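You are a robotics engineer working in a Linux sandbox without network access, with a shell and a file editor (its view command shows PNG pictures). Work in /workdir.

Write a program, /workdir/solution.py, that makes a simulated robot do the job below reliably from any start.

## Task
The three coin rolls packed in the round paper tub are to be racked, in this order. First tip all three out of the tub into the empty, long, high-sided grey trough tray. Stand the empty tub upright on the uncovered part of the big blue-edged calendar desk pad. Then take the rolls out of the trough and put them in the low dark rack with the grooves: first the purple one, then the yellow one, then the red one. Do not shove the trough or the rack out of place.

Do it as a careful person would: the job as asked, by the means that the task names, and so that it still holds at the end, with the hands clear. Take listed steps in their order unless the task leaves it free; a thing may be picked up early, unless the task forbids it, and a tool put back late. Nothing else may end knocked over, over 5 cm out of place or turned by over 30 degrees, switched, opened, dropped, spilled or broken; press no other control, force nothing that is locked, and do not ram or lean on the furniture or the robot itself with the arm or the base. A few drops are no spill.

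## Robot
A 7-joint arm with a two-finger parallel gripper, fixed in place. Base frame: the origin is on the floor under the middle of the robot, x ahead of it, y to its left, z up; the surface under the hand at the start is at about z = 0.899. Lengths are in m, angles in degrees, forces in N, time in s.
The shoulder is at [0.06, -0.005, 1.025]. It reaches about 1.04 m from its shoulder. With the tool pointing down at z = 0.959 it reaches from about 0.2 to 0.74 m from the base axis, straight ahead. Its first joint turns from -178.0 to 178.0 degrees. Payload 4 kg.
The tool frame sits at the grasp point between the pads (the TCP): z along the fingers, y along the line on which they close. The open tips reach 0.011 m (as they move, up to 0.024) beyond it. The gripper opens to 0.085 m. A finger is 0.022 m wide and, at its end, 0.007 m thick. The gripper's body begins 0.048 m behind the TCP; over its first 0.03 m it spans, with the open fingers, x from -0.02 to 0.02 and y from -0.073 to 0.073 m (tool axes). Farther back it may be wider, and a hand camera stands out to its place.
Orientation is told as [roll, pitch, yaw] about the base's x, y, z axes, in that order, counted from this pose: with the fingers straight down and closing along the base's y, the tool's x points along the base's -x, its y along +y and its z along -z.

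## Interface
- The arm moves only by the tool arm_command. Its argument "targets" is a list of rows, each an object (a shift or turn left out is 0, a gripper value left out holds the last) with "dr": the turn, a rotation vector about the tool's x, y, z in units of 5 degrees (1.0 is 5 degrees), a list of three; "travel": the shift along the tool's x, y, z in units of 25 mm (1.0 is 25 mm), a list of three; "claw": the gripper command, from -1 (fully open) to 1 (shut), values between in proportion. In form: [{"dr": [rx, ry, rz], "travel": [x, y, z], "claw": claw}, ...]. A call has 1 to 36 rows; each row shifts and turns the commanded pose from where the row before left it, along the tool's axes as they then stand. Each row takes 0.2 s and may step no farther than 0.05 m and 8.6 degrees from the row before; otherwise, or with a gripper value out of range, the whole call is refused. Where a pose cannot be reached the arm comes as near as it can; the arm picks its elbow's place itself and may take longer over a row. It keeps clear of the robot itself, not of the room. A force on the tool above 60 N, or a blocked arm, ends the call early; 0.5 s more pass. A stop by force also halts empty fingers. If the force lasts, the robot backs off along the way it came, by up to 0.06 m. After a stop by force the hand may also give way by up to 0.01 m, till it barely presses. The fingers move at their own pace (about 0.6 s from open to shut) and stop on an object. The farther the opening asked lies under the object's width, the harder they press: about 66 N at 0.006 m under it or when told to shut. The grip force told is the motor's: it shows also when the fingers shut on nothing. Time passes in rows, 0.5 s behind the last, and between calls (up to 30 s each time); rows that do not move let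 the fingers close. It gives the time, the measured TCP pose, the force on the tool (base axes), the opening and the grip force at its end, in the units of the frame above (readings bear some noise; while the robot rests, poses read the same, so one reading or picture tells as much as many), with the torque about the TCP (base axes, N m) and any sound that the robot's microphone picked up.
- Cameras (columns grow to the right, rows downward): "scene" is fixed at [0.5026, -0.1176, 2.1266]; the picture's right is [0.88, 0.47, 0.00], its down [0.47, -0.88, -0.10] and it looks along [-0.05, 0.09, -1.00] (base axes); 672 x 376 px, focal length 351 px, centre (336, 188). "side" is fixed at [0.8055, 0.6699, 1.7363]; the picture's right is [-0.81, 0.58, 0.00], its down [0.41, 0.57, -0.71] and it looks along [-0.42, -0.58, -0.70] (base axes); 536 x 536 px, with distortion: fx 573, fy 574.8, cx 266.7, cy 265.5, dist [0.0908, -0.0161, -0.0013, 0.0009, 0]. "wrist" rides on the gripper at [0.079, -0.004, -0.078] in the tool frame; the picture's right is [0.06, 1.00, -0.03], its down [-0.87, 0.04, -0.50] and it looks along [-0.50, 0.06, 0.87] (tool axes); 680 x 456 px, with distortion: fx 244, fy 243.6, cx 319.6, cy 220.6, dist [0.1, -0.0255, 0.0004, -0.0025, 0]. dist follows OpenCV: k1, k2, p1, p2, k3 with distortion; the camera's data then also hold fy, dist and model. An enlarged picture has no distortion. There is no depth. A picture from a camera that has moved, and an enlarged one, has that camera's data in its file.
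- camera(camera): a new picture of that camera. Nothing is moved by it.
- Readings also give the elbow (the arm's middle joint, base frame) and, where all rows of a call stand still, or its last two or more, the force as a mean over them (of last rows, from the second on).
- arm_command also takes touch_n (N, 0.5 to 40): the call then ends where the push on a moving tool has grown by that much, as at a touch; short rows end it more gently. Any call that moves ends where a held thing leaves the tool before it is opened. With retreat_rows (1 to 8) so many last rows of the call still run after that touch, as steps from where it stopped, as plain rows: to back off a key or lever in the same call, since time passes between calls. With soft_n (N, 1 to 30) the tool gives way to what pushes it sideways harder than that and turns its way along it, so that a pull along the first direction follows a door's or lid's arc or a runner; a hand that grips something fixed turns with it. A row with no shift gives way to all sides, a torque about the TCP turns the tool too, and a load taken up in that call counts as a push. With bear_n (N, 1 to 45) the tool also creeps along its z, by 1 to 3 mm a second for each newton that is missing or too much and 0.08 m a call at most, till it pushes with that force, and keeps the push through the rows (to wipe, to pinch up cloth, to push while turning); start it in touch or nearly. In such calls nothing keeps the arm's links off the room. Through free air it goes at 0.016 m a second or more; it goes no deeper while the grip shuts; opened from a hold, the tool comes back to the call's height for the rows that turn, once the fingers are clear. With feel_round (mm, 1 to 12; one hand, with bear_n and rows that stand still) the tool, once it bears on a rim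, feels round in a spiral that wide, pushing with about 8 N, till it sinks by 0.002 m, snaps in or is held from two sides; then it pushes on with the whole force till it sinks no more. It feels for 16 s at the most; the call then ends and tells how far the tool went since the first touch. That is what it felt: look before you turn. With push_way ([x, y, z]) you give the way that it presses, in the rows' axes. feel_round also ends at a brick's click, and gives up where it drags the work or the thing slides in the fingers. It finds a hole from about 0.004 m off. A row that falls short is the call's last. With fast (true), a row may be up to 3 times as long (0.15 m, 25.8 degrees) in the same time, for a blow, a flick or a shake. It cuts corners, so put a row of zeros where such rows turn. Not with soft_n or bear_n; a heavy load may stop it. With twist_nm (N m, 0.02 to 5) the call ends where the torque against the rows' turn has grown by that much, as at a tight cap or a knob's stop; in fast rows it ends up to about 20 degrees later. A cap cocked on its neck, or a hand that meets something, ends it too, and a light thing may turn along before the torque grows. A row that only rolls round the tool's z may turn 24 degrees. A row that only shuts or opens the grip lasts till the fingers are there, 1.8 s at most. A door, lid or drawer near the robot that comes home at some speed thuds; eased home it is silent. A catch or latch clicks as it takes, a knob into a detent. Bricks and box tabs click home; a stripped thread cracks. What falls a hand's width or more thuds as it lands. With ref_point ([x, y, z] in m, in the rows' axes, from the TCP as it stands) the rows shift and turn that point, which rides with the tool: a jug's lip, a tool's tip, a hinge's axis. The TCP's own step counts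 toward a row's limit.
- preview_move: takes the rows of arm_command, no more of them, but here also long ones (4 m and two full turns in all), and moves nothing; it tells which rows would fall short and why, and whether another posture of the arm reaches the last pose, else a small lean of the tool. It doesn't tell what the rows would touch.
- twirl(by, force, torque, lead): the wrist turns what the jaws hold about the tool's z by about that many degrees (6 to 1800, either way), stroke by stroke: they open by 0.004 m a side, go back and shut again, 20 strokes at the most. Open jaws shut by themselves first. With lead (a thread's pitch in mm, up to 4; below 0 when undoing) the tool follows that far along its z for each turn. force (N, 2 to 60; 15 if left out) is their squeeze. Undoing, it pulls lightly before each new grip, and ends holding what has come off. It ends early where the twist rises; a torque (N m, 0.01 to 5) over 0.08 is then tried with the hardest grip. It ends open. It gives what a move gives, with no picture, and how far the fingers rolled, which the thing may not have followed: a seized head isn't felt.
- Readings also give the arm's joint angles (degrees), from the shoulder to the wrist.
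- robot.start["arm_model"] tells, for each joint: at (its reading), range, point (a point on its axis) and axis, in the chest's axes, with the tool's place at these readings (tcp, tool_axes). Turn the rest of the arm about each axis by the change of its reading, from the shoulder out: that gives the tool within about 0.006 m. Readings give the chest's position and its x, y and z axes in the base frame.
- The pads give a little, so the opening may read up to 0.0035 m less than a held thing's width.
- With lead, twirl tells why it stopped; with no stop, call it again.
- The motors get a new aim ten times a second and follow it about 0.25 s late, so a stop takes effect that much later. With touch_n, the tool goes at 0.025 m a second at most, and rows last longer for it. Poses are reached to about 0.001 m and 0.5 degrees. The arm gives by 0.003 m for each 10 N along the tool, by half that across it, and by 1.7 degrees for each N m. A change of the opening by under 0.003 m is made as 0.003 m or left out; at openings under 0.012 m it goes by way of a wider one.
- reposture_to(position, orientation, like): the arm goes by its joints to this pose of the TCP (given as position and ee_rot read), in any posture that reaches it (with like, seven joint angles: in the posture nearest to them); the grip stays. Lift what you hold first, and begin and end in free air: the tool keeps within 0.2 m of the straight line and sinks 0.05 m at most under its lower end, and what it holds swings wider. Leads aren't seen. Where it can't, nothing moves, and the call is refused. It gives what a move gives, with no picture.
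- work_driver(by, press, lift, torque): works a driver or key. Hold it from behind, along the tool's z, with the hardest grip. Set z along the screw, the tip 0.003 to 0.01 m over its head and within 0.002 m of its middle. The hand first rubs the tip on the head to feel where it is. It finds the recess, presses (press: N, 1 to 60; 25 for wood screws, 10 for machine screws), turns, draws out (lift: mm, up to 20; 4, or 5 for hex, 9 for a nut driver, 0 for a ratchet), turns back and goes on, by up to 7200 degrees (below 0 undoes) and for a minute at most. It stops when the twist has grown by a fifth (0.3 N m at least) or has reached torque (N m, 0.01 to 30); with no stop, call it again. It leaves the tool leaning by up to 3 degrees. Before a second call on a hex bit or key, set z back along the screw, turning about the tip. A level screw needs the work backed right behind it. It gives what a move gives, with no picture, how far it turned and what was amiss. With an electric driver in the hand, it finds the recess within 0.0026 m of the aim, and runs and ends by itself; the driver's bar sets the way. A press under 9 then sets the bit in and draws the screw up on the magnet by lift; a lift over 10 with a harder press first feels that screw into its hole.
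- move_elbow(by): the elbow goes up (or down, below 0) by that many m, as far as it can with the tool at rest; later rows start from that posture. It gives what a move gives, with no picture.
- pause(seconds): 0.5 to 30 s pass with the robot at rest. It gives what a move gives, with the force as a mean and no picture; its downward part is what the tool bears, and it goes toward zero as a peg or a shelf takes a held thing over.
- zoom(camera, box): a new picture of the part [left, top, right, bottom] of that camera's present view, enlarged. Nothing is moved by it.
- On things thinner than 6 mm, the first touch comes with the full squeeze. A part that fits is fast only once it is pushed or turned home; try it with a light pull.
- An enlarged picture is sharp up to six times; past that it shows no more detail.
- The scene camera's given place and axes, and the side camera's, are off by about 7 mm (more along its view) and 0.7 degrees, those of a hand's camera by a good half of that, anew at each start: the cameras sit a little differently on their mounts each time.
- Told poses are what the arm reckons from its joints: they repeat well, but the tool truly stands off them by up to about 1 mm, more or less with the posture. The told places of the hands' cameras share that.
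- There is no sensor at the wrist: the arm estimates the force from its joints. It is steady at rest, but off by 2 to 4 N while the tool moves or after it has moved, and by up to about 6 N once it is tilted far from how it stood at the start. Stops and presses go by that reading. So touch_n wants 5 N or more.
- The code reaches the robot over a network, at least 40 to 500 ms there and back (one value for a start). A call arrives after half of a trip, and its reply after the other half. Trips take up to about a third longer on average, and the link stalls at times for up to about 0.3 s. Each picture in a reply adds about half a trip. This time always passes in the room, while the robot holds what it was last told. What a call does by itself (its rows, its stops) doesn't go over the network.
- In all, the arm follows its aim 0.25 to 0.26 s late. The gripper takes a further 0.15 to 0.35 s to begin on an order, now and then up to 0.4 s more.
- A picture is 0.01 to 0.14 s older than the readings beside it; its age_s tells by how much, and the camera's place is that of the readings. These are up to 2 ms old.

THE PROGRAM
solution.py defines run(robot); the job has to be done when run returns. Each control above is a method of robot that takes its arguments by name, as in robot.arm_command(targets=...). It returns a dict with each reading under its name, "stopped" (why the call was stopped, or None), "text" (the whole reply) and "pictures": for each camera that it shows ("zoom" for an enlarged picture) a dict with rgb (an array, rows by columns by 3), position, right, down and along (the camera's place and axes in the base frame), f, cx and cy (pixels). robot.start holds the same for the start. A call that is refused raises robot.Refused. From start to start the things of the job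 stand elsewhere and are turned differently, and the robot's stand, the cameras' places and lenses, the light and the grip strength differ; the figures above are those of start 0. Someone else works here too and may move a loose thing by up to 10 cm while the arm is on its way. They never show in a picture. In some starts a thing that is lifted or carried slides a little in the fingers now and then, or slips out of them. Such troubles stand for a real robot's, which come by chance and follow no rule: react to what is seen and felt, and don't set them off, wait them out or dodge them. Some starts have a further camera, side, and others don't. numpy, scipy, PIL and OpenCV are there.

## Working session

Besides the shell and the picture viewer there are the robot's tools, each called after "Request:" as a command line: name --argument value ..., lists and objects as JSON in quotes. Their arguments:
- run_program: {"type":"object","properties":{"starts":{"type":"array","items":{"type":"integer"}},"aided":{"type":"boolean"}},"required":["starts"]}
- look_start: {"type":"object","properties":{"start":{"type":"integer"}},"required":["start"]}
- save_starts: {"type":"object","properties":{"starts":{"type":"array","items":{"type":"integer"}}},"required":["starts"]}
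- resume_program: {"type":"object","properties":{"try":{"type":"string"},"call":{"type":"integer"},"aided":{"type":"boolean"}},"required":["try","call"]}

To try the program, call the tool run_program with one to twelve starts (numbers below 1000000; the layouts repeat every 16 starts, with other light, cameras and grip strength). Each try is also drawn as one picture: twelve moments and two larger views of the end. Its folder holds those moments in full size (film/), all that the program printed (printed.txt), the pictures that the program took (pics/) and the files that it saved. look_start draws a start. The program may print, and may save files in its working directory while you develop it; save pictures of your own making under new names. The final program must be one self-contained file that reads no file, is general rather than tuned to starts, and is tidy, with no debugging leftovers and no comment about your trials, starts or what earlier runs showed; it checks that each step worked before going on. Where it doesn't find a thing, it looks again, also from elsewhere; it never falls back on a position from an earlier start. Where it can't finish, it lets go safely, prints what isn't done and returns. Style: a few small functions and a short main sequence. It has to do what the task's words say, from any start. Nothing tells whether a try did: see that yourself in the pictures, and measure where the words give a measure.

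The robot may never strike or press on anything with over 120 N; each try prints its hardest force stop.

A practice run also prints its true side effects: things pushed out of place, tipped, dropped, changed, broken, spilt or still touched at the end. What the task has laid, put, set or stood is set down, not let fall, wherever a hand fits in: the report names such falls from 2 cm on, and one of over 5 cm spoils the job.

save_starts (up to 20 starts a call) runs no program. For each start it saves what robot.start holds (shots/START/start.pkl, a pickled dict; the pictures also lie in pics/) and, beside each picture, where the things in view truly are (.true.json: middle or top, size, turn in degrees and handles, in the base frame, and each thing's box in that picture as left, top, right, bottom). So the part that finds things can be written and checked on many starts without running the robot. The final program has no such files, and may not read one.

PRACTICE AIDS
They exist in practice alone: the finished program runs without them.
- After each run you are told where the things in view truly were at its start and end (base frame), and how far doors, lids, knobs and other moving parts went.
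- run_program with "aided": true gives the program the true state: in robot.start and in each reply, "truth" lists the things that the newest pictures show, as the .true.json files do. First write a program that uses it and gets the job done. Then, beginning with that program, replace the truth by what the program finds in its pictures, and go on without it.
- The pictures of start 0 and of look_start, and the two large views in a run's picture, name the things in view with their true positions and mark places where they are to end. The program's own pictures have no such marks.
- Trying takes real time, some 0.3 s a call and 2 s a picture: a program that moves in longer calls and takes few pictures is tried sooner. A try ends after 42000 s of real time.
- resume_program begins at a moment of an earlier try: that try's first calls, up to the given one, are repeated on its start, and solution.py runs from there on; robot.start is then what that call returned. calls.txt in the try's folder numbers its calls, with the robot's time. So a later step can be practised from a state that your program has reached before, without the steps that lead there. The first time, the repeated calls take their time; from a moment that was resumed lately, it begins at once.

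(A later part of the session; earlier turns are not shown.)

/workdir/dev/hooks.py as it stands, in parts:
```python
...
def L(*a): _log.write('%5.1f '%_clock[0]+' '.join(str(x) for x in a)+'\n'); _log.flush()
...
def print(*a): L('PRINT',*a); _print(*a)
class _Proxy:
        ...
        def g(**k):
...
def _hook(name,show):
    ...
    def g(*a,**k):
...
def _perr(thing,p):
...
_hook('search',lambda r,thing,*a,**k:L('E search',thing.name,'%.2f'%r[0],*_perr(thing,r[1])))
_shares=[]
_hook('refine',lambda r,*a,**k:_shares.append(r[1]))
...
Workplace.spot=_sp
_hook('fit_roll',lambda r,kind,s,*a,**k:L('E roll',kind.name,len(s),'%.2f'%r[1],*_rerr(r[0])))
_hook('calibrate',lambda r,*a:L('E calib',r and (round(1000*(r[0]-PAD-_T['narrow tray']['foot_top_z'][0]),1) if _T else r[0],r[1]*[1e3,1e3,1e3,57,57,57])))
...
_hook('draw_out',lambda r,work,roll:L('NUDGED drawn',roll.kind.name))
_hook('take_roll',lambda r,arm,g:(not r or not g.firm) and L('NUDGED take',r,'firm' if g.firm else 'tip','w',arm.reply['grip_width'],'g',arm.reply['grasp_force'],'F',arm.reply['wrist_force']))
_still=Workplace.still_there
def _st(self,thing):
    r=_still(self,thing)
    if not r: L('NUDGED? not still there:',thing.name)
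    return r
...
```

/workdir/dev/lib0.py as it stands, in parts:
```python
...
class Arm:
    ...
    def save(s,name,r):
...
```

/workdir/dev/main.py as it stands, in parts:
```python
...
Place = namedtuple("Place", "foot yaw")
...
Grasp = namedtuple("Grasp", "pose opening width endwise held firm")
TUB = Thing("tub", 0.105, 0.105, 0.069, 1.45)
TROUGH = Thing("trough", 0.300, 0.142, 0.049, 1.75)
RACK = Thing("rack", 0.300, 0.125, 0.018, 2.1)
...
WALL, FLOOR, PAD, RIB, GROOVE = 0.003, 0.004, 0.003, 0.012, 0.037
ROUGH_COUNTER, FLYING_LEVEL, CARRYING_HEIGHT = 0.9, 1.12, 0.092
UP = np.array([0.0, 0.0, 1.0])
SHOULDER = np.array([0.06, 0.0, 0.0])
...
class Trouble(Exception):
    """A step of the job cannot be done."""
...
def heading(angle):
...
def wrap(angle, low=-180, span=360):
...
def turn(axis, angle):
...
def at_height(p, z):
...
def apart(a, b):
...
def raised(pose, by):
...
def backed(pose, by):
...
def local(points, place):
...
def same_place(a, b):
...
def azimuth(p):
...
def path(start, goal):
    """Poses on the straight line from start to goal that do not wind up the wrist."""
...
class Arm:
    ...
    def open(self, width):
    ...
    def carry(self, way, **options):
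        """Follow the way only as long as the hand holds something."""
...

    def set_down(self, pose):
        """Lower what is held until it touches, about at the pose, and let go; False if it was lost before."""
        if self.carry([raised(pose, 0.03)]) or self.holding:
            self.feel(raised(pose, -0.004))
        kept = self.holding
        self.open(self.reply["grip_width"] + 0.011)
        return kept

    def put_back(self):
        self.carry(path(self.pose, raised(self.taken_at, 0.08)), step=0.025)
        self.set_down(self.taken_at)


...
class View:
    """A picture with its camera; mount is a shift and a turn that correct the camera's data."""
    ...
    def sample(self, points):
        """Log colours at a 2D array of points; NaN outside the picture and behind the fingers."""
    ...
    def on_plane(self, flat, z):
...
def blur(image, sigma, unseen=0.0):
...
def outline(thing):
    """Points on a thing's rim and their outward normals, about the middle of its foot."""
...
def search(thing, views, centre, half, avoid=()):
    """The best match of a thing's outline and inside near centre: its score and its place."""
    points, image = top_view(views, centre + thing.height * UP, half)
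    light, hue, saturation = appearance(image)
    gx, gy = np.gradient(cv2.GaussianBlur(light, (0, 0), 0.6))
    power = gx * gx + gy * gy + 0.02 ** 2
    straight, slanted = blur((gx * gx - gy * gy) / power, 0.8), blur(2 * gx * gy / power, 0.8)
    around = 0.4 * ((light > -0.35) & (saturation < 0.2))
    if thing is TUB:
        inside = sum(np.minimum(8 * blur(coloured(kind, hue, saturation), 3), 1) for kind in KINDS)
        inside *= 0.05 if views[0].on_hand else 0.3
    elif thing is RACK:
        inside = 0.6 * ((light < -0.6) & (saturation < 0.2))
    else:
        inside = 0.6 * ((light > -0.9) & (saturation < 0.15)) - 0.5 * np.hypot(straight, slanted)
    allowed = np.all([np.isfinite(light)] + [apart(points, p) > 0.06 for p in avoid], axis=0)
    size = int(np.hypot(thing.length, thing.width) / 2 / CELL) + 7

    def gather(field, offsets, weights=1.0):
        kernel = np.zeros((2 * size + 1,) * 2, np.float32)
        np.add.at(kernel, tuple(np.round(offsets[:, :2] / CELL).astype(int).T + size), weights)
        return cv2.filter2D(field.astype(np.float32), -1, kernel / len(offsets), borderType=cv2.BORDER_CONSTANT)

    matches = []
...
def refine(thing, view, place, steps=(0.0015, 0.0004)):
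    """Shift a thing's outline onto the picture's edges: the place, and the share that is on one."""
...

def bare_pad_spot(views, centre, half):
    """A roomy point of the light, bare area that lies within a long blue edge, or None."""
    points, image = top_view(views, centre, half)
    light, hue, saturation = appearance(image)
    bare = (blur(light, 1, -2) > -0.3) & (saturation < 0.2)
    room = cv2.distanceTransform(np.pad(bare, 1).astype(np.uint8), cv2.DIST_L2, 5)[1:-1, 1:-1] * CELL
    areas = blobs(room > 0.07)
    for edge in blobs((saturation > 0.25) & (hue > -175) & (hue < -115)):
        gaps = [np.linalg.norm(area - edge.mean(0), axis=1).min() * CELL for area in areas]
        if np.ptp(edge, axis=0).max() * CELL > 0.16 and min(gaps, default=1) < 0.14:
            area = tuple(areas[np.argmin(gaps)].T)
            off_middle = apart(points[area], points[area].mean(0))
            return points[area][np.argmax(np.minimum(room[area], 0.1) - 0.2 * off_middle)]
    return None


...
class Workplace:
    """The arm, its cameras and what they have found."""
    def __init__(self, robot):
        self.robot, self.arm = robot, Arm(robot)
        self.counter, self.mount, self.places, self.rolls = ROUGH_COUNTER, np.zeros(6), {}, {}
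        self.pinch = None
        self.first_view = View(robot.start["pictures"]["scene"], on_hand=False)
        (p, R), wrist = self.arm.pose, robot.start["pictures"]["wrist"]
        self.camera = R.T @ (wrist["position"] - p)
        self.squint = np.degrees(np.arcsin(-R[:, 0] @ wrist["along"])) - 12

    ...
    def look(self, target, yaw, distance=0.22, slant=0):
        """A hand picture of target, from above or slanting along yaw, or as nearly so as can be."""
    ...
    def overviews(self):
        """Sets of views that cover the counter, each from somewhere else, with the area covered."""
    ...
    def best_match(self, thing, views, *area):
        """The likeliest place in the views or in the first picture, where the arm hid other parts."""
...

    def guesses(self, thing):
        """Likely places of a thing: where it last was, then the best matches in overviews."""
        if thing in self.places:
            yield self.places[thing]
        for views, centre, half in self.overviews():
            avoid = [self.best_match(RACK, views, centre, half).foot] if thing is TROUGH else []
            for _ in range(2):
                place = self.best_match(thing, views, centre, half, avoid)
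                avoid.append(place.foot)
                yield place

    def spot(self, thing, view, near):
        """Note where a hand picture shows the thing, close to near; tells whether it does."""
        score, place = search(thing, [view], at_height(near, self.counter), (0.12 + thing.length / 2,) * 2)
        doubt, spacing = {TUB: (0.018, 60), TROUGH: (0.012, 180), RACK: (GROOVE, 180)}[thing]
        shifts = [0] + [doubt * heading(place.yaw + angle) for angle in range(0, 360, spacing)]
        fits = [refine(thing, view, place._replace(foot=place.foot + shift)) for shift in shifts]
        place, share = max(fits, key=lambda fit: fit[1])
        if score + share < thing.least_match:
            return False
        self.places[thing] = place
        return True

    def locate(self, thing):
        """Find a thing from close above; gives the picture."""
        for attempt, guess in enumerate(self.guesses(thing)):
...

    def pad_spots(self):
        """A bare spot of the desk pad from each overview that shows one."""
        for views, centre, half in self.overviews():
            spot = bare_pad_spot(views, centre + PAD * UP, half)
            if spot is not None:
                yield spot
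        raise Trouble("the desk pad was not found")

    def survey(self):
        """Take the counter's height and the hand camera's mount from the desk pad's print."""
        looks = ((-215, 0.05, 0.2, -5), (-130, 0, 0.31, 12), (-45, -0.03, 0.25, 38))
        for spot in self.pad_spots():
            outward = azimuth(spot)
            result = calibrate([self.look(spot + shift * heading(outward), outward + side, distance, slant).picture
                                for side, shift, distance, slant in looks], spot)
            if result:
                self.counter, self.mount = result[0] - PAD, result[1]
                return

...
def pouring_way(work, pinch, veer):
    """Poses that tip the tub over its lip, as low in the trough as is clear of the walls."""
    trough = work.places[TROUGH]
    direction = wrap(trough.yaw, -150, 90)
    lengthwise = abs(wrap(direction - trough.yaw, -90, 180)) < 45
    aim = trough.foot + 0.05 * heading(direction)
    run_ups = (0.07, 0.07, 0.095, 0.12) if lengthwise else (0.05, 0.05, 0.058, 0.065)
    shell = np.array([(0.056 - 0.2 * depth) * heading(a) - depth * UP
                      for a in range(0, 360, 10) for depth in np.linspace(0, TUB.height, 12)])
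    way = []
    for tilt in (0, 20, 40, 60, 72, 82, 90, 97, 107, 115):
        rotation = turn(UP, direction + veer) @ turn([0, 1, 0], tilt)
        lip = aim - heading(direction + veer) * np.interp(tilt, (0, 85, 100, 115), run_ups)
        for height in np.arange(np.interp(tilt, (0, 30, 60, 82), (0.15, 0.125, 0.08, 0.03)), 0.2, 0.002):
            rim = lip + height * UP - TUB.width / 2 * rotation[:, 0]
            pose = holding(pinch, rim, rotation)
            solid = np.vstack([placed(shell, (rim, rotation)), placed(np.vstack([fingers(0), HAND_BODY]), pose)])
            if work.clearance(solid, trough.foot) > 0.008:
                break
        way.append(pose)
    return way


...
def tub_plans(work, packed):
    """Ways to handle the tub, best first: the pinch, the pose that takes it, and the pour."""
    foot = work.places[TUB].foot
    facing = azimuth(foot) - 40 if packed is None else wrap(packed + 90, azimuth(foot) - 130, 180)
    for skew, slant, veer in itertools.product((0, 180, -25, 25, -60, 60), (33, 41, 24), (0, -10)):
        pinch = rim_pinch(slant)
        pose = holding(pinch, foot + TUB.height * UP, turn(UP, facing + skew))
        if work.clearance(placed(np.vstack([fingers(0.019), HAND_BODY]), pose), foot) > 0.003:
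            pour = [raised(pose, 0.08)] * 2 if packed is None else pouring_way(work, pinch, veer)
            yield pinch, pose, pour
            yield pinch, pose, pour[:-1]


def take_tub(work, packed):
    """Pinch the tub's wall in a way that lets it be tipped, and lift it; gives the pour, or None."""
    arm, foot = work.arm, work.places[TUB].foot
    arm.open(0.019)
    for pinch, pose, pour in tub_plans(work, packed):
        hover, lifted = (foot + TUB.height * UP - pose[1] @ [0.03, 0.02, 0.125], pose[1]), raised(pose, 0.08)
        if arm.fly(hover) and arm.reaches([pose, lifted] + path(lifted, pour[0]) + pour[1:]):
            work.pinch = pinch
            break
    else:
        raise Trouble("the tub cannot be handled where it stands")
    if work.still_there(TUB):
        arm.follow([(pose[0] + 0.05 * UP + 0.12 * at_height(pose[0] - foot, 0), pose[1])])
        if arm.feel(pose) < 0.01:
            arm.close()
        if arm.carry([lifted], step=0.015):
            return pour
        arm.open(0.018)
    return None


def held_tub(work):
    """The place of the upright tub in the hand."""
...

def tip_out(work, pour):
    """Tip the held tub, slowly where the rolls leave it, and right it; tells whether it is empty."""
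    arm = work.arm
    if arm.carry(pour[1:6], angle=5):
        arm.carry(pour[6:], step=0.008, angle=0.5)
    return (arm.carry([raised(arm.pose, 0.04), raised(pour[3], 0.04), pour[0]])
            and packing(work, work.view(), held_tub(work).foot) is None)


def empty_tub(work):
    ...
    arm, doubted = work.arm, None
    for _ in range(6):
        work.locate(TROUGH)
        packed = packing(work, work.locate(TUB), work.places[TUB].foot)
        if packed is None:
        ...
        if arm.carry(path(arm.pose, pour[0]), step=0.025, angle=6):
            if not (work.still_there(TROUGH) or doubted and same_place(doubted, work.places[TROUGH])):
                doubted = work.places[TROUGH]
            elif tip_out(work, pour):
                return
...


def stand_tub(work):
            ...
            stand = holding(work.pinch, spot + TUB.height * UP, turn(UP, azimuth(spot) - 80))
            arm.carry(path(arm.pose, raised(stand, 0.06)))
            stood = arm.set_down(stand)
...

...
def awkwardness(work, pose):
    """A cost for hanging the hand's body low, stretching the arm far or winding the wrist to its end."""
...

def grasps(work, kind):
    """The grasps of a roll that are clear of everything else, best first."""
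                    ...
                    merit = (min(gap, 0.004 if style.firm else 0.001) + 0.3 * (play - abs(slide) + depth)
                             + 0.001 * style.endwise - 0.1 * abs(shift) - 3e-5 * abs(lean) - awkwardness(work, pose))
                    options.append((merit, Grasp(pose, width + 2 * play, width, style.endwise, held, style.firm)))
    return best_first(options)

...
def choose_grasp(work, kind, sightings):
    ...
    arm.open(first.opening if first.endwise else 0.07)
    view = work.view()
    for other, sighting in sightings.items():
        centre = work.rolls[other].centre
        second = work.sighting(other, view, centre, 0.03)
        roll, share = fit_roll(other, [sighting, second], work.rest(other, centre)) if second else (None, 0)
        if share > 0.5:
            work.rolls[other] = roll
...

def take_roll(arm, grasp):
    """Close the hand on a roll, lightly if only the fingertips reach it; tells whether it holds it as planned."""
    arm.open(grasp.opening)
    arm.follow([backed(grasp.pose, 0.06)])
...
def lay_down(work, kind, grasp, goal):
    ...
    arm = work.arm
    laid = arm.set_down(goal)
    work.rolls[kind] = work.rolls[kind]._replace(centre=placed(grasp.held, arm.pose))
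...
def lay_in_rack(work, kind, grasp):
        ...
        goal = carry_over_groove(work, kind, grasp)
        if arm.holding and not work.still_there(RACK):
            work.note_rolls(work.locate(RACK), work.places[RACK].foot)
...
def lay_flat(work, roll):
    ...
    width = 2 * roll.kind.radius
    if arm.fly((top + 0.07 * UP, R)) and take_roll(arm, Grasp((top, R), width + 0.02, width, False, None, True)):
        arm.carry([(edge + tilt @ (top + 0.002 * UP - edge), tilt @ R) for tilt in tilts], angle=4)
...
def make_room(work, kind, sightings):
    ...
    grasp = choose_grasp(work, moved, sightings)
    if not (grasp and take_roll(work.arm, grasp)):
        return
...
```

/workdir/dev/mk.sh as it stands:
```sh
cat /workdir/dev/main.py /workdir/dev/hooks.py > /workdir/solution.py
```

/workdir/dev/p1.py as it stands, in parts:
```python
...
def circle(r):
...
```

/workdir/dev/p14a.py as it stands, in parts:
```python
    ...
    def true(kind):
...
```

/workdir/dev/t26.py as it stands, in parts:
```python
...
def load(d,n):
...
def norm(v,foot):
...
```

View /tmp/m.png

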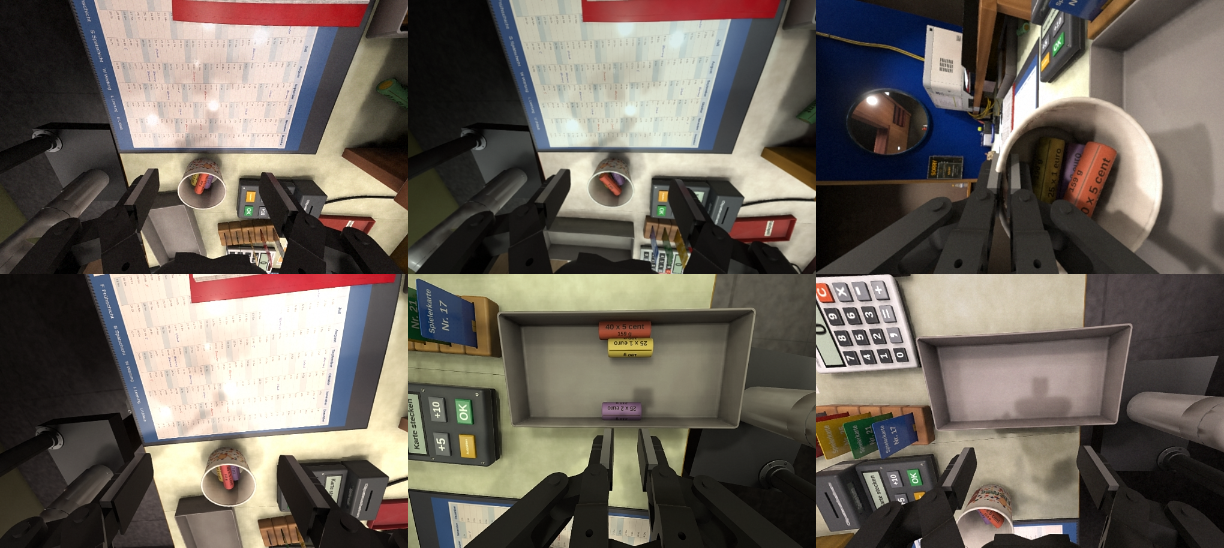

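```bash
cd /workdir && python - <<'E'
s=open('dev/main.py').read()
def rep(a,b,n=1):
    global s
    assert s.count(a)==n,(a,s.count(a))
    s=s.replace(a,b)
rep('0.142, 0.049, 1.75)','0.142, 0.049, 1.8)')
rep('ROUGH_COUNTER, FLYING_LEVEL, CARRYING_HEIGHT = 0.9, 1.12, 0.092\n','ROUGH_COUNTER, FLYING_LEVEL, CARRYING_HEIGHT, TUB_LIFT = 0.9, 1.12, 0.092, 0.1\n')
rep('''    """The best match of a thing's outline and inside near centre: its score and its place."""''',
    '''    """The best match of a thing's outline and inside near centre, off the discs to avoid: score and place."""''')
rep('[apart(points, p) > 0.06 for p in avoid]','[apart(points, p) > radius for p, radius in avoid]')
rep('''        self.pinch = None
''','''        self.pad, self.pinch, self.missed = None, None, []
''')
a=s.index('    def guesses(self, thing):'); b=s.index('    def pad_spots(self):')
s=s[:a]+'''    def ruled_out(self, thing):
        """Discs (middle, radius) round what could be mistaken for the thing."""
        return [(self.pad, 0.18)] if thing is TROUGH else []

    def match_near(self, thing, place, distance):
        """Look down on a place: the picture, and the score and place of the thing's best match round there."""
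        outward = azimuth(place.foot)
        yaw = outward - 50 if thing is TUB else wrap(place.yaw + 90, outward - 270, 180)
        view = self.look(at_height(place.foot, self.counter + thing.height), yaw, distance)
        half = (0.12 + thing.length / 2,) * 2
        return view, *search(thing, [view], at_height(place.foot, self.counter), half, self.ruled_out(thing))

    def guesses(self, thing):
        """Likely places of a thing: where it last was, the best match round there, then those in overviews."""
        if thing in self.places:
            yield self.places[thing]
            yield self.match_near(thing, self.places[thing], 0.34)[2]
        for views, centre, half in self.overviews():
            avoid = self.ruled_out(thing)
            if thing is TROUGH:
                avoid.append((self.best_match(RACK, views, centre, half).foot, 0.06))
            for _ in range(2):
                place = self.best_match(thing, views, centre, half, avoid)
                avoid.append((place.foot, 0.06))
                yield place

    def locate(self, thing):
        """Find a thing from close above and note its place; gives the picture."""
        for attempt, guess in enumerate(self.guesses(thing)):
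            for _ in range(3):
                view, score, rough = self.match_near(thing, guess, (0.19 if thing is TUB else 0.22) + 0.01 * attempt)
                place, share = pin_down(thing, view, rough)
                if score + share < thing.least_match:
                    break
                if apart(place.foot, guess.foot) < 0.04:
                    self.places[thing] = place
                    return view
                guess = place
        raise Trouble(f"the {thing.name} was not found")

    def still_there(self, thing, view):
        """Whether a hand picture shows the thing's edges where it was found."""
        place, least = self.places[thing], 0.5 if thing is TUB else 0.25
        if thing is TROUGH:  # mostly hidden by the held tub, so no place nearby may fit better
            least = max(least, 0.9 * refine(thing, view, place)[1])
        return refine(thing, view, place, steps=[0.0007])[1] > least

'''+s[b:]
rep('''def bare_pad_spot(views, centre, half):''','''def pin_down(thing, view, place):
    """Refine a rough place and those that it is easily confused with; gives the best fit."""
    doubt, spacing = {TUB: (0.018, 60), TROUGH: (0.012, 180), RACK: (GROOVE, 180)}[thing]
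    shifts = [0] + [doubt * heading(place.yaw + angle) for angle in range(0, 360, spacing)]
    fits = [refine(thing, view, place._replace(foot=place.foot + shift)) for shift in shifts]
    return max(fits, key=lambda fit: fit[1])


def bare_pad_spot(views, centre, half):''')
rep('self.counter, self.mount = result[0] - PAD, result[1]','self.counter, self.mount, self.pad = result[0] - PAD, result[1], spot')
rep('work.still_there(TUB):','work.still_there(TUB, work.view()):')
rep('work.still_there(RACK):','work.still_there(RACK, work.view()):')
# tub carried higher, felt down from higher
rep('''    def set_down(self, pose):
        """Lower what is held until it touches, about at the pose, and let go; False if it was lost before."""
        if self.carry([raised(pose, 0.03)]) or self.holding:''','''    def set_down(self, pose, gently_from=0.055):
        """Lower what is held until it touches, about at the pose, and let go; False if it was lost before."""
        if self.carry([raised(pose, gently_from)]) or self.holding:''')
rep('raised(self.taken_at, 0.08)','raised(self.taken_at, TUB_LIFT)')
rep('laid = arm.set_down(goal)','laid = arm.set_down(goal, 0.03)')
rep('(0.15, 0.125, 0.08, 0.03)), 0.2, 0.002)','(0.17, 0.135, 0.085, 0.03)), 0.2, 0.002)')
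rep('[raised(pose, 0.08)] * 2','[raised(pose, TUB_LIFT)] * 2')
rep('pose[1]), raised(pose, 0.08)','pose[1]), raised(pose, TUB_LIFT)')
rep('raised(stand, 0.06)','raised(stand, TUB_LIFT)')
rep('''def tip_out(work, pour):''','''def well_held(work, view):
    """Whether a hand picture shows the held tub's rim at about the height at which it was pinched."""
    for sag in np.linspace(0, 0.02, 5):
        place, share = refine(TUB, view, Place(held_tub(work).foot - sag * UP, 0))
        rim = place.foot + TUB.height * UP + outline(TUB)[0]
        if share > 0.6 * np.isfinite(view.sample(rim[None])).mean():
            return True
    return False


def tip_out(work, pour):''')
rep('''    for _ in range(6):
        work.locate(TROUGH)''','''    for attempt in range(7):
        work.locate(TROUGH)''')
rep('''            if not (work.still_there(TROUGH) or doubted and same_place(doubted, work.places[TROUGH])):
                doubted = work.places[TROUGH]
''','''            view = work.view()
            if attempt < 4 and not well_held(work, view):
                print("The tub has slid in the fingers and is taken anew.")
            elif not (work.still_there(TROUGH, view) or doubted and same_place(doubted, work.places[TROUGH])):
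                doubted = work.places[TROUGH]
''')
# varied grasps after a miss
rep('''def grasps(work, kind):''','''def misses(work, pose):
    """How often the hand has come in much like this and missed a roll."""
    return sum(abs(pose[1][:, 1] @ other[1][:, 1]) > 0.9
               and np.linalg.norm(backed(pose, 0.1)[0] - backed(other, 0.1)[0]) < 0.02 for other in work.missed)


def grasps(work, kind):''')
rep('''                             + 0.001 * style.endwise - 0.1 * abs(shift) - 3e-5 * abs(lean) - awkwardness(work, pose))
''','''                             + 0.001 * style.endwise - 0.1 * abs(shift) - 3e-5 * abs(lean) - awkwardness(work, pose)
                             - 0.004 * misses(work, pose))
''')
rep('''def take_roll(arm, grasp):
    """Close the hand on a roll, lightly if only the fingertips reach it; tells whether it holds it as planned."""
    arm.open(grasp.opening)''','''def take_roll(work, grasp):
    """Close the hand on a roll, lightly if only the fingertips reach it; tells whether it holds it as planned."""
    arm = work.arm
    arm.open(grasp.opening)''')
rep('''            return True
    arm.open(grasp.opening)
''','''            return True
    work.missed.append(grasp.pose)
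    arm.open(grasp.opening)
''')
rep('take_roll(arm, Grasp(','take_roll(work, Grasp(')
rep('take_roll(work.arm, grasp)','take_roll(work, grasp)',2)
open('dev/main.py','w').write(s)

h=open('dev/hooks.py').read()
a=h.index('_shares=[]'); b=h.index("_hook('fit_roll'")
h=h[:a]+"_hook('pin_down',lambda r,thing,*a:L('E refine',thing.name,'%.2f'%r[1],*_perr(thing,r[0])))\n_hook('well_held',lambda r,*a:r or L('NUDGED? sagging'))\n"+h[b:]
h=h.replace("lambda r,arm,g:(not r or not g.firm) and L('NUDGED take',r,'firm' if g.firm else 'tip','w',arm.reply['grip_width'],'g',arm.reply['grasp_force'],'F',arm.reply['wrist_force'])","lambda r,w,g:(not r or not g.firm) and L('NUDGED take',r,'firm' if g.firm else 'tip','w',w.arm.reply['grip_width'],'g',w.arm.reply['grasp_force'],'F',w.arm.reply['wrist_force'])")
h=h.replace("def _st(self,thing):\n    r=_still(self,thing)","def _st(self,thing,view):\n    r=_still(self,thing,view)")
open('dev/hooks.py','w').write(h)
E
python -c "import sys; sys.path.insert(0,'dev'); import main"; awk 'length>120' dev/main.py
cat > dev/p20.py <<'E'


def _run(robot):
    work=Workplace(robot); work.survey()
    rng=np.random.default_rng(int(1e4*abs(robot.start['position'][0])))
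    for thing in (TROUGH,TUB,RACK):
        work.locate(thing); true=work.places[thing]
        a0=rng.uniform(0,90)
        for a in (0,90,180,270):
            d=rng.choice([0.06,0.1]); dy=rng.uniform(-15,15)
            work.places[thing]=Place(true.foot+d*heading(a+a0),true.yaw+dy); n=len(_S)
            work.locate(thing)
            L('NUDGED offset',thing.name,d,round(a+a0-true.yaw)%360,'pictures',len(_S)-n,*_perr(thing,work.places[thing]))
E
cat dev/main.py dev/hooks.py dev/p20.py > solution.py
```

```text
(no output)
```

Request:
run_program --starts '[655022,49,55,60]' --aided true

```text
start 655022: the program ran to its end; ended at 289 s after 217 calls; force stops 0; side effects: none; picture: runs/063_start655022/film.png
truly, at the start (base frame, m): paper tub middle [0.499, 0.083, 0.934], turned -85.0 degrees; narrow tray middle [0.394, -0.066, 0.924], turned 65.0 degrees; desk pad top [0.506, 0.265, 0.902], turned -96.0 degrees; two euro coin roll middle [0.513, 0.084, 0.916], turned 95.0 degrees; coin roll tray middle [0.321, -0.401, 0.908], turned 91.0 degrees; one euro coin roll middle [0.486, 0.082, 0.915], turned 95.0 degrees; five cent coin roll middle [0.497, 0.082, 0.934], turned -85.0 degrees
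truly, at the end (base frame, m): paper tub middle [0.499, 0.083, 0.934], turned -85.0 degrees; narrow tray middle [0.394, -0.066, 0.924], turned 65.0 degrees; desk pad top [0.506, 0.265, 0.902], turned -96.0 degrees; two euro coin roll middle [0.513, 0.084, 0.916], turned 95.0 degrees; coin roll tray middle [0.321, -0.401, 0.908], turned 91.0 degrees; one euro coin roll middle [0.486, 0.082, 0.915], turned 95.0 degrees; five cent coin roll middle [0.497, 0.082, 0.934], turned -85.0 degrees; plus key middle [0.549, -0.335, 0.919], slid to -0.0 (shut 0.0, open 0.002); equals key middle [0.552, -0.307, 0.919], slid to -0.0 (shut 0.0, open 0.002); comma key middle [0.555, -0.279, 0.919], slid to -0.0 (shut 0.0, open 0.002); ten euro banknote middle [0.574, -0.405, 0.904], its own corners [[0.508, -0.433, 0.904], [0.635, -0.443, 0.904], [0.64, -0.376, 0.904], [0.513, -0.367, 0.904]], 100% lying open; minus key middle [0.575, -0.337, 0.919], slid to -0.0 (shut 0.0, open 0.002); three key middle [0.578, -0.31, 0.919], slid to -0.0 (shut 0.0, open 0.002); zero key middle [0.557, -0.251, 0.919], slid to -0.0 (shut 0.0, open 0.002); receipt pad middle [0.501, -0.631, 0.902], turned -117.0 degrees; two key middle [0.58, -0.282, 0.919], slid to -0.0 (shut 0.0, open 0.002)
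truly, parts that move: pay out key slides from 0 (shut) to 2 (open) mm: -0 at the start, -0 to -0 on the way, -0 at the end; plus five key slides from 0 (shut) to 2 (open) mm: -0 at the start, -0 to -0 on the way, -0 at the end; ok key slides from 0 (shut) to 2 (open) mm: -0 at the start, -0 to -0 on the way, -0 at the end; plus ten key slides from 0 (shut) to 2 (open) mm: -0 at the start, -0 to -0 on the way, -0 at the end; zero key slides from 0 (shut) to 2 (open) mm: -0 at the start, -0 to -0 on the way, -0 at the end; comma key slides from 0 (shut) to 2 (open) mm: -0 at the start, -0 to -0 on the way, -0 at the end; one key slides from 0 (shut) to 2 (open) mm: -0 at the start, -0 to -0 on the way, -0 at the end; equals key slides from 0 (shut) to 2 (open) mm: -0 at the start, -0 to -0 on the way, -0 at the end

start 49: the program ran to its end; ended at 259 s after 244 calls; force stops 0; side effects: none; picture: runs/063_start49/film.png
truly, at the start (base frame, m): paper tub middle [0.531, 0.15, 0.933], turned -77.0 degrees; narrow tray middle [0.468, -0.068, 0.922], turned -7.0 degrees; desk pad top [0.536, 0.336, 0.901], turned -94.0 degrees; two euro coin roll middle [0.545, 0.153, 0.915], turned 103.0 degrees; coin roll tray middle [0.393, -0.59, 0.907], turned 98.0 degrees; one euro coin roll middle [0.518, 0.147, 0.914], turned 103.0 degrees; five cent coin roll middle [0.529, 0.15, 0.933], turned -77.0 degrees; player card middle [0.601, -0.083, 0.946], turned -88.0 degrees; player card middle [0.637, -0.082, 0.946], turned -88.0 degrees; ok key middle [0.646, 0.041, 0.931], slid to -0.0 (shut 0.0, open 0.002); pay out key middle [0.65, 0.092, 0.931], slid to -0.0 (shut 0.0, open 0.002); player card middle [0.673, -0.081, 0.946], turned -88.0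 degrees; plus ten key middle [0.683, 0.038, 0.931], slid to -0.0 (shut 0.0, open 0.002); zero key middle [0.599, -0.179, 0.917], slid to -0.0 (shut 0.0, open 0.002); plus five key middle [0.688, 0.089, 0.931], slid to -0.0 (shut 0.0, open 0.002); card rack middle [0.671, -0.081, 0.911], turned -88.0 degrees
truly, at the end (base frame, m): paper tub middle [0.531, 0.15, 0.933], turned -77.0 degrees; narrow tray middle [0.468, -0.068, 0.922], turned -7.0 degrees; desk pad top [0.536, 0.336, 0.901], turned -94.0 degrees; two euro coin roll middle [0.545, 0.153, 0.915], turned 103.0 degrees; coin roll tray middle [0.393, -0.59, 0.907], turned 98.0 degrees; one euro coin roll middle [0.518, 0.147, 0.914], turned 103.0 degrees; five cent coin roll middle [0.529, 0.15, 0.933], turned -77.0 degrees; desk bell middle [0.567, -0.745, 0.923], turned -94.0 degrees; receipt pad middle [0.607, -0.565, 0.901], turned -109.0 degrees; ink pad middle [0.696, -0.765, 0.906], turned -94.0 degrees; rubber stamp middle [0.72, -0.651, 0.937], turned -86.0 degrees; ten euro banknote middle [0.619, -0.332, 0.903], its own corners [[0.554, -0.362, 0.902], [0.681, -0.368, 0.902], [0.685, -0.301, 0.902], [0.558, -0.295, 0.902]], 100% lying open; plus key middle [0.593, -0.262, 0.917], slid to -0.0 (shut 0.0, open 0.002)
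truly, parts that move: ok key slides from 0 (shut) to 2 (open) mm: -0 at the start, -0 to -0 on the way, -0 at the end; pay out key slides from 0 (shut) to 2 (open) mm: -0 at the start, -0 to -0 on the way, -0 at the end; plus ten key slides from 0 (shut) to 2 (open) mm: -0 at the start, -0 to -0 on the way, -0 at the end; zero key slides from 0 (shut) to 2 (open) mm: -0 at the start, -0 to -0 on the way, -0 at the end; plus five key slides from 0 (shut) to 2 (open) mm: -0 at the start, -0 to -0 on the way, -0 at the end; comma key slides from 0 (shut) to 2 (open) mm: -0 at the start, -0 to -0 on the way, -0 at the end; one key slides from 0 (shut) to 2 (open) mm: -0 at the start, -0 to -0 on the way, -0 at the end; equals key slides from 0 (shut) to 2 (open) mm: -0 at the start, -0 to -0 on the way, -0 at the end

start 55: the program ran to its end; ended at 286 s after 258 calls; force stops 0; side effects: none; picture: runs/063_start55/film.png
truly, at the start (base frame, m): paper tub middle [0.477, 0.179, 0.929], turned -84.0 degrees; narrow tray middle [0.393, -0.056, 0.919], turned 8.0 degrees; desk pad top [0.452, 0.367, 0.898], turned -83.0 degrees; two euro coin roll middle [0.491, 0.181, 0.911], turned 95.0 degrees; coin roll tray middle [0.511, -0.576, 0.904], turned -85.0 degrees; one euro coin roll middle [0.461, 0.177, 0.91], turned 95.0 degrees; five cent coin roll middle [0.474, 0.179, 0.929], turned -85.0 degrees; player card middle [0.57, -0.027, 0.942], turned -77.0 degrees; player card middle [0.605, -0.019, 0.942], turned -77.0 degrees; ok key middle [0.615, 0.098, 0.928], slid to -0.0 (shut 0.0, open 0.002); pay out key middle [0.609, 0.15, 0.928], slid to -0.0 (shut 0.0, open 0.002); player card middle [0.64, -0.011, 0.942], turned -77.0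 degrees; plus ten key middle [0.653, 0.103, 0.928], slid to -0.0 (shut 0.0, open 0.002); plus five key middle [0.647, 0.154, 0.928], slid to -0.0 (shut 0.0, open 0.002); player card middle [0.675, -0.003, 0.942], turned -77.0 degrees; card rack middle [0.638, -0.011, 0.908], turned -77.0 degrees
truly, at the end (base frame, m): paper tub middle [0.477, 0.179, 0.929], turned -84.0 degrees; narrow tray middle [0.393, -0.056, 0.919], turned 8.0 degrees; desk pad top [0.452, 0.367, 0.898], turned -83.0 degrees; two euro coin roll middle [0.491, 0.181, 0.911], turned 95.0 degrees; coin roll tray middle [0.511, -0.576, 0.904], turned -85.0 degrees; one euro coin roll middle [0.461, 0.177, 0.91], turned 95.0 degrees; five cent coin roll middle [0.474, 0.179, 0.929], turned -85.0 degrees; receipt pad middle [0.696, -0.478, 0.898], turned -113.0 degrees; desk bell middle [0.688, -0.688, 0.92], turned -83.0 degrees; ten euro banknote middle [0.661, -0.272, 0.899], its own corners [[0.603, -0.314, 0.899], [0.728, -0.296, 0.899], [0.719, -0.23, 0.899], [0.593, -0.248, 0.899]], 100% lying open; rubber stamp middle [0.82, -0.567, 0.934], turned -75.0 degrees; plus key middle [0.602, -0.209, 0.914], slid to -0.0 (shut 0.0, open 0.002); ink pad middle [0.818, -0.683, 0.903], turned -83.0 degrees; minus key middle [0.628, -0.205, 0.914], slid to -0.0 (shut 0.0, open 0.002); equals key middle [0.598, -0.182, 0.914], slid to -0.0 (shut 0.0, open 0.002); times key middle [0.654, -0.201, 0.914], slid to -0.0 (shut 0.0, open 0.002)
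truly, parts that move: ok key slides from 0 (shut) to 2 (open) mm: -0 at the start, -0 to -0 on the way, -0 at the end; pay out key slides from 0 (shut) to 2 (open) mm: -0 at the start, -0 to -0 on the way, -0 at the end; plus ten key slides from 0 (shut) to 2 (open) mm: -0 at the start, -0 to -0 on the way, -0 at the end; plus five key slides from 0 (shut) to 2 (open) mm: -0 at the start, -0 to -0 on the way, -0 at the end; zero key slides from 0 (shut) to 2 (open) mm: -0 at the start, -0 to -0 on the way, -0 at the end; comma key slides from 0 (shut) to 2 (open) mm: -0 at the start, -0 to -0 on the way, -0 at the end; one key slides from 0 (shut) to 2 (open) mm: -0 at the start, -0 to -0 on the way, -0 at the end; equals key slides from 0 (shut) to 2 (open) mm: -0 at the start, -0 to -0 on the way, -0 at the end

start 60: the program ran to its end; ended at 308 s after 238 calls; force stops 0; side effects: none; picture: runs/063_start60/film.png
truly, at the start (base frame, m): paper tub middle [0.495, 0.183, 0.935], turned -68.0 degrees; narrow tray middle [0.42, -0.083, 0.925], turned 91.0 degrees; desk pad top [0.482, 0.368, 0.903], turned -86.0 degrees; two euro coin roll middle [0.508, 0.189, 0.917], turned 112.0 degrees; coin roll tray middle [0.503, -0.555, 0.909], turned -75.0 degrees; one euro coin roll middle [0.479, 0.176, 0.916], turned 108.0 degrees; five cent coin roll middle [0.492, 0.173, 0.937], turned 129.0 degrees
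truly, at the end (base frame, m): paper tub middle [0.495, 0.183, 0.935], turned -68.0 degrees; narrow tray middle [0.42, -0.083, 0.925], turned 91.0 degrees; desk pad top [0.482, 0.368, 0.903], turned -86.0 degrees; two euro coin roll middle [0.508, 0.189, 0.917], turned 112.0 degrees; coin roll tray middle [0.503, -0.555, 0.909], turned -75.0 degrees; one euro coin roll middle [0.479, 0.176, 0.916], turned 108.0 degrees; five cent coin roll middle [0.492, 0.173, 0.937], turned 129.0 degrees; receipt pad middle [0.686, -0.547, 0.903], turned -62.0 degrees; bell button middle [0.668, -0.697, 0.96], slid to -0.0 (shut 0.0, open 0.005); desk bell middle [0.668, -0.697, 0.926], turned -86.0 degrees; ten euro banknote middle [0.66, -0.281, 0.905], its own corners [[0.6, -0.32, 0.904], [0.727, -0.308, 0.904], [0.72, -0.242, 0.904], [0.594, -0.253, 0.904]], 100% lying open; rubber stamp middle [0.806, -0.583, 0.939], turned -78.0 degrees; ink pad middle [0.798, -0.699, 0.908], turned -86.0 degrees; plus key middle [0.624, -0.216, 0.919], slid to -0.0 (shut 0.0, open 0.002); minus key middle [0.65, -0.214, 0.919], slid to -0.0 (shut 0.0, open 0.002); equals key middle [0.622, -0.188, 0.919], slid to -0.0 (shut 0.0, open 0.002)
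truly, parts that move: pay out key slides from 0 (shut) to 2 (open) mm: -0 at the start, -0 to -0 on the way, -0 at the end; plus five key slides from 0 (shut) to 2 (open) mm: -0 at the start, -0 to -0 on the way, -0 at the end; ok key slides from 0 (shut) to 2 (open) mm: -0 at the start, -0 to -0 on the way, -0 at the end; plus ten key slides from 0 (shut) to 2 (open) mm: -0 at the start, -0 to -0 on the way, -0 at the end; zero key slides from 0 (shut) to 2 (open) mm: -0 at the start, -0 to -0 on the way, -0 at the end; comma key slides from 0 (shut) to 2 (open) mm: -0 at the start, -0 to -0 on the way, -0 at the end; one key slides from 0 (shut) to 2 (open) mm: -0 at the start, -0 to -0 on the way, -0 at the end; equals key slides from 0 (shut) to 2 (open) mm: -0 at the start, -0 to -0 on the way, -0 at the end
```

```bash
cd /workdir && for d in runs/063*; do echo $d; grep -h "offset\|CRASH\|hook" $d/log.txt | cut -c20- | tr '\n' '|'; echo; done
```

```text
runs/063_start49
 trough 0.06 329 pictures 2 err [-1.8  1. ] 0.3| trough 0.1 59 pictures 3 err [-1.2  0.9] 0.1| trough 0.1 149 pictures 3 err [-0.9  1.2] -0.1| trough 0.06 239 pictures 3 err [-1.2  1.3] -0.2| tub 0.1 20 pictures 3 err [-0.4 -1. ] | tub 0.1 110 pictures 3 err [-0.2 -0.5] | tub 0.1 200 pictures 3 err [-0.7 -1.4] | tub 0.06 290 pictures 2 err [-0.1 -0.7] | rack 0.06 275 pictures 3 err [-0.1  0.1] -0.5| rack 0.06 5 pictures 2 err [-0.   0.3] -0.3| rack 0.06 95 pictures 2 err [0.4 0.4] -0.1| rack 0.1 185 pictures 3 err [0.1 0.5] -0.4|
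runs/063_start55
 trough 0.1 307 pictures 3 err [-4.9 -0.3] -0.9| trough 0.06 37 pictures 3 err [-5.6 -0.5] -0.9| trough 0.06 127 pictures 2 err [-7.8 -0.4] -1.3| trough 0.1 217 pictures 2 err [-5.1  0. ] -0.9| tub 0.1 17 pictures 3 err [-0.1 -0. ] | tub 0.1 107 pictures 2 err [-0.3 -0.3] | tub 0.1 197 pictures 3 err [-0.3  0. ] | tub 0.1 287 pictures 3 err [-0.2 -0.5] | rack 0.06 284 pictures 3 err [0.4 0.1] 0.1| rack 0.06 14 pictures 2 err [ 0.3 -0.3] 0.3| rack 0.1 104 pictures 3 err [ 0.5 -0.2] 0.1| rack 0.1 194 pictures 3 err [0.3 0.5] -0.1|
runs/063_start60
 trough 0.1 56 pictures 3 err [-1.2  0.1] 0.7| trough 0.06 146 pictures 2 err [-1.2  1.3] 0.0| trough 0.1 236 pictures 3 err [-1.1  0.7] 1.0| trough 0.06 326 pictures 2 err [-1.2  0.1] 0.7| tub 0.06 83 pictures 2 err [ 0.5 -1.5] | tub 0.1 173 pictures 3 err [ 0.7 -1.2] | tub 0.06 263 pictures 2 err [ 0.6 -1.3] | tub 0.1 353 pictures 3 err [ 0.3 -1.1] | rack 0.1 275 pictures 3 err [-0.1  1.6] 0.1| rack 0.1 5 pictures 2 err [-0.2  2. ] 0.1| rack 0.06 95 pictures 2 err [-0.3  1.7] 0.2| rack 0.1 185 pictures 2 err [0.3 1.7] 0.2|
runs/063_start655022
 trough 0.1 268 pictures 3 err [1.2 3.6] -0.4| trough 0.1 358 pictures 2 err [0.1 2.6] 1.4| trough 0.1 88 pictures 3 err [0.6 1.1] 0.8| trough 0.06 178 pictures 2 err [1.3 1.8] 0.4| tub 0.06 28 pictures 2 err [0.6 0.7] | tub 0.06 118 pictures 3 err [0.3 0.4] | tub 0.1 208 pictures 2 err [0.6 0.4] | tub 0.06 298 pictures 3 err [0.5 0.4] | rack 0.1 323 pictures 2 err [ 0.6 -1.4] 0.3| rack 0.06 53 pictures 3 err [ 1.9 -1.4] -0.7| rack 0.06 143 pictures 2 err [ 0.6 -1.3] 0.3| rack 0.06 233 pictures 2 err [ 0.7 -1. ] 0.3|
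```

```bash
cd /workdir && grep -h "E refine trough\|E search trough\|calib" runs/063_start55/log.txt | cut -c1-90 | head -12; python - <<'E'
import sys,pickle,numpy as np,cv2
sys.path.insert(0,'dev')
from main import *
S=pickle.load(open('runs/063_start55/shots.pkl','rb'))
s=S[5]; t=s['truth']['narrow tray']; print(t); v=View(s['pic'])
im=cv2.resize(s['pic']['rgb'][...,::-1],None,fx=2,fy=2)
pl=Place(at_height(t['centre'],t['foot_top_z'][0]),t['yaw']+90)
for z in (0,0.049):
    P=pl.foot+outline(TROUGH)[0][::3]@turn(UP,pl.yaw-90).T+z*UP
    uv=cv2.projectPoints((P-v.origin)@v.axes,np.zeros(3),np.zeros(3),v.lens,v.dist)[0][:,0]
    for u in uv: cv2.circle(im,tuple((2*u+.5).round().astype(int)),1,(0,0,255) if z else (0,255,0),-1)
cv2.imwrite('/tmp/m.png',im[60:620,120:1100])
E
```

```text
 29.8 E calib (np.float64(0.3), array([ 4.1,  0.9, -0.3, -0.1, -0.3, -0.1]))
 29.8 E search trough 1.60 err [-1. 22.] 2.0
 29.8 E search trough 1.52 err [-1. 22.] 2.0
 43.3 E search trough 1.56 err [-1.  1.] 2.0
 43.3 E refine trough 0.99 err [-4.9  0.9] -0.9
 49.5 E search trough 1.14 err [1.1 1.2] -2.0
 49.5 E refine trough 0.56 err [-2.7  0.8] 0.4
 54.3 E search trough 1.55 err [1.1 1.2] 2.0
 60.5 E search trough 1.58 err [ 1.1 -1.8] 2.0
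 60.5 E refine trough 0.99 err [-4.9 -0.3] -0.9
 66.1 E search trough 1.19 err [4.5 2.1] -2.0
 66.1 E refine trough 0.59 err [3.8 2.5] 0.4
{'name': 'narrow tray', 'centre': [0.393, -0.056, 0.919], 'size': [0.142, 0.3, 0.049], 'yaw': 8.0, 'tilt': 0, 'foot_top_z': [0.895, 0.944]}
```

View /tmp/m.png

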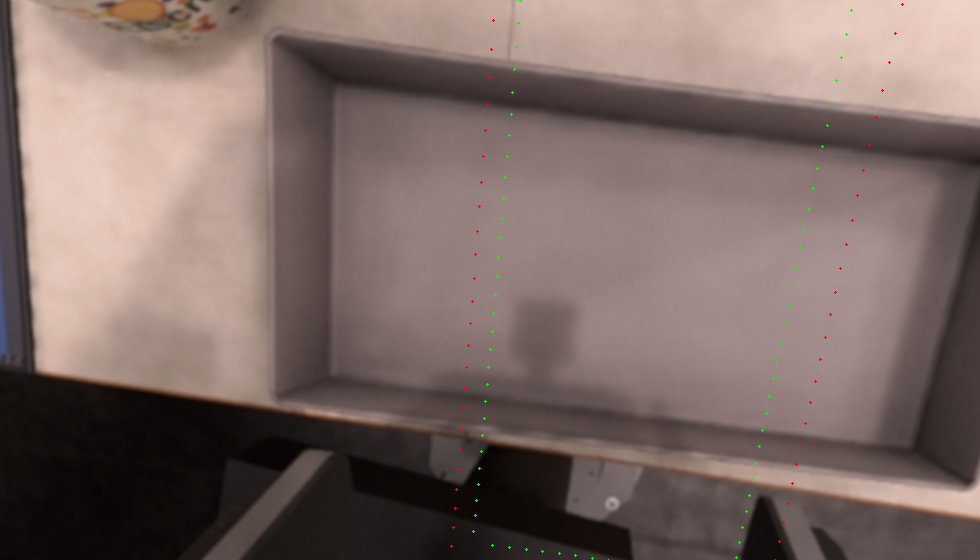

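```bash
cd /workdir && cat > dev/t27.py <<'E'
import sys,glob,pickle,re,numpy as np
sys.path.insert(0,'/workdir/dev')
from main import *
D=[]
for d in sorted(glob.glob('/workdir/runs/0[3-6]*')):
    try: S=pickle.load(open(d+'/shots.pkl','rb')); log=open(d+'/log.txt').read()
    except Exception: continue
    m=re.search(r'E calib \(np.float64\(([-\d.]+)\), array\((\[[^\]]*\])',log)
    if not m: continue
    mount=np.array(eval(m[2]))/[1e3,1e3,1e3,57,57,57]; k=0
    for s in S:
        t=s['truth'].get('narrow tray')
        if s['cam']!='wrist' or not t: continue
        z=t['foot_top_z'][0]+float(m[1])/1000; v=View(s['pic'],mount)
        near=v.on_plane(np.array([[0,-0.21]]),z+0.049)[0]
        if apart(near,np.array(t['centre']))<0.045 and abs(v.origin[2]-z-0.27)<0.035 and apart(v.origin,near)<0.06:
            yaw=t['yaw']+(90 if t['size'][0]<0.2 else 0)
            if k<4: D.append((d[-14:],s['n'],s['pic'],mount,at_height(t['centre'],z),yaw)); k+=1
print(len(D),len({d[0] for d in D})); pickle.dump(D,open('/tmp/t27.pkl','wb'))
E
python dev/t27.py; cat > dev/t28.py <<'E'
import sys,pickle,numpy as np
sys.path.insert(0,'/workdir/dev')
from main import *
from multiprocessing import Pool
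D=pickle.load(open('/tmp/t27.pkl','rb'))
def mouth(view,place,inset,reach,steps,floor=False):
    offsets = 0.0004 * np.arange(-60, 61)
    th=TROUGH._replace(length=0.3-2*inset,width=0.142-2*inset)
    for step in steps:
        rim, normals = (part @ turn(UP, place.yaw).T for part in outline(th))
        points = place.foot + rim + th.height*UP
        profiles = blur(view.sample(points[:, None] + offsets[:, None] * normals[:, None]).mean(-1), 1.5, np.nan)
        rise = np.roll(profiles, -reach, axis=1) - np.roll(profiles, reach, axis=1)
        contrast = rise.clip(0) / 2
        votes = np.nan_to_num(contrast / (contrast + 0.1))
        moves = step * np.array(list(itertools.product(range(-7, 8), range(-7, 8), range(-4, 5))))
        moves[:, 2] *= 8
        effects = np.c_[normals[:, :2], np.cross(rim, normals)[:, 2]]
        tally = votes[np.arange(len(rim)), np.clip(np.round(moves @ effects.T / 0.0004).astype(int) + 60, 0, 120)]
        best = tally.sum(1).argmax()
        place = Place(place.foot + np.r_[moves[best, :2], 0], place.yaw + np.degrees(moves[best, 2]))
    return place, np.mean(tally[best] > 0.25)
def job(i):
    d,n,pic,mount,foot,yaw=D[i]; v=View(pic,mount); T=Place(foot,yaw); rng=np.random.default_rng(i)
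    p,sh=pin_down(TROUGH,v,Place(foot+np.r_[rng.uniform(-.003,.003,2),0],yaw+rng.uniform(-2,2)))
    out=[(p,sh)]+[mouth(v,p,ins,3,(0.001,0.0004)) for ins in (0.002,0.003,0.004)]
    return [np.r_[1000*local(q.foot,T)[:2],q.yaw-yaw,s] for q,s in out]
if __name__=='__main__':
    with Pool(2) as P: R=np.array(P.map(job,range(len(D))))
    np.save('/tmp/t28.npy',R); np.set_printoptions(precision=2,suppress=True)
    for k in range(4):
        a=np.abs(R[:,k]); print(k,*[np.percentile(a[:,j],[50,90,98,100]) for j in range(3)],np.percentile(a[:,3],[0,5,50]))
    for i in np.argsort(-np.abs(R[:,2,:2]).max(1))[:5]: print(D[i][:2],R[i,0],R[i,2])
E
time python dev/t28.py
```

```text
322 87
0 [ 1.09  2.14  2.75 21.89] [1.12 2.56 5.77 7.78] [0.43 1.   1.54 2.48] [0.46 0.79 0.96]
1 [ 1.1   1.91  2.35 16.14] [0.69 1.66 2.22 3.02] [0.36 0.74 0.95 1.12] [0.43 0.79 0.99]
2 [ 0.56  1.34  2.2  20.35] [0.46 1.23 1.6  1.99] [0.36 0.71 0.86 1.07] [0.38 0.92 1.  ]
3 [ 0.52  1.24  2.17 17.63] [0.56 1.59 2.36 2.57] [0.37 0.72 0.89 1.1 ] [0.38 0.86 1.  ]
('s/043_start151', 63) [-12.98   6.6   -2.17   0.46] [-20.35   0.17  -0.16   0.38]
('ns/037_start87', 35) [-21.89   7.61  -2.48   0.57] [-18.03   0.6    0.09   0.43]
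('ns/035_start64', 43) [-0.19  2.13  0.17  0.77] [-2.39  0.26 -0.1   1.  ]
('50_start310001', 29) [0.54 2.3  0.52 0.87] [2.35 0.94 0.52 0.92]
('s/043_start148', 27) [-0.87 -1.41 -0.51  0.98] [-2.3  -0.46 -0.51  1.  ]
real	0m56.611s
user	1m43.889s
sys	0m7.606s
```

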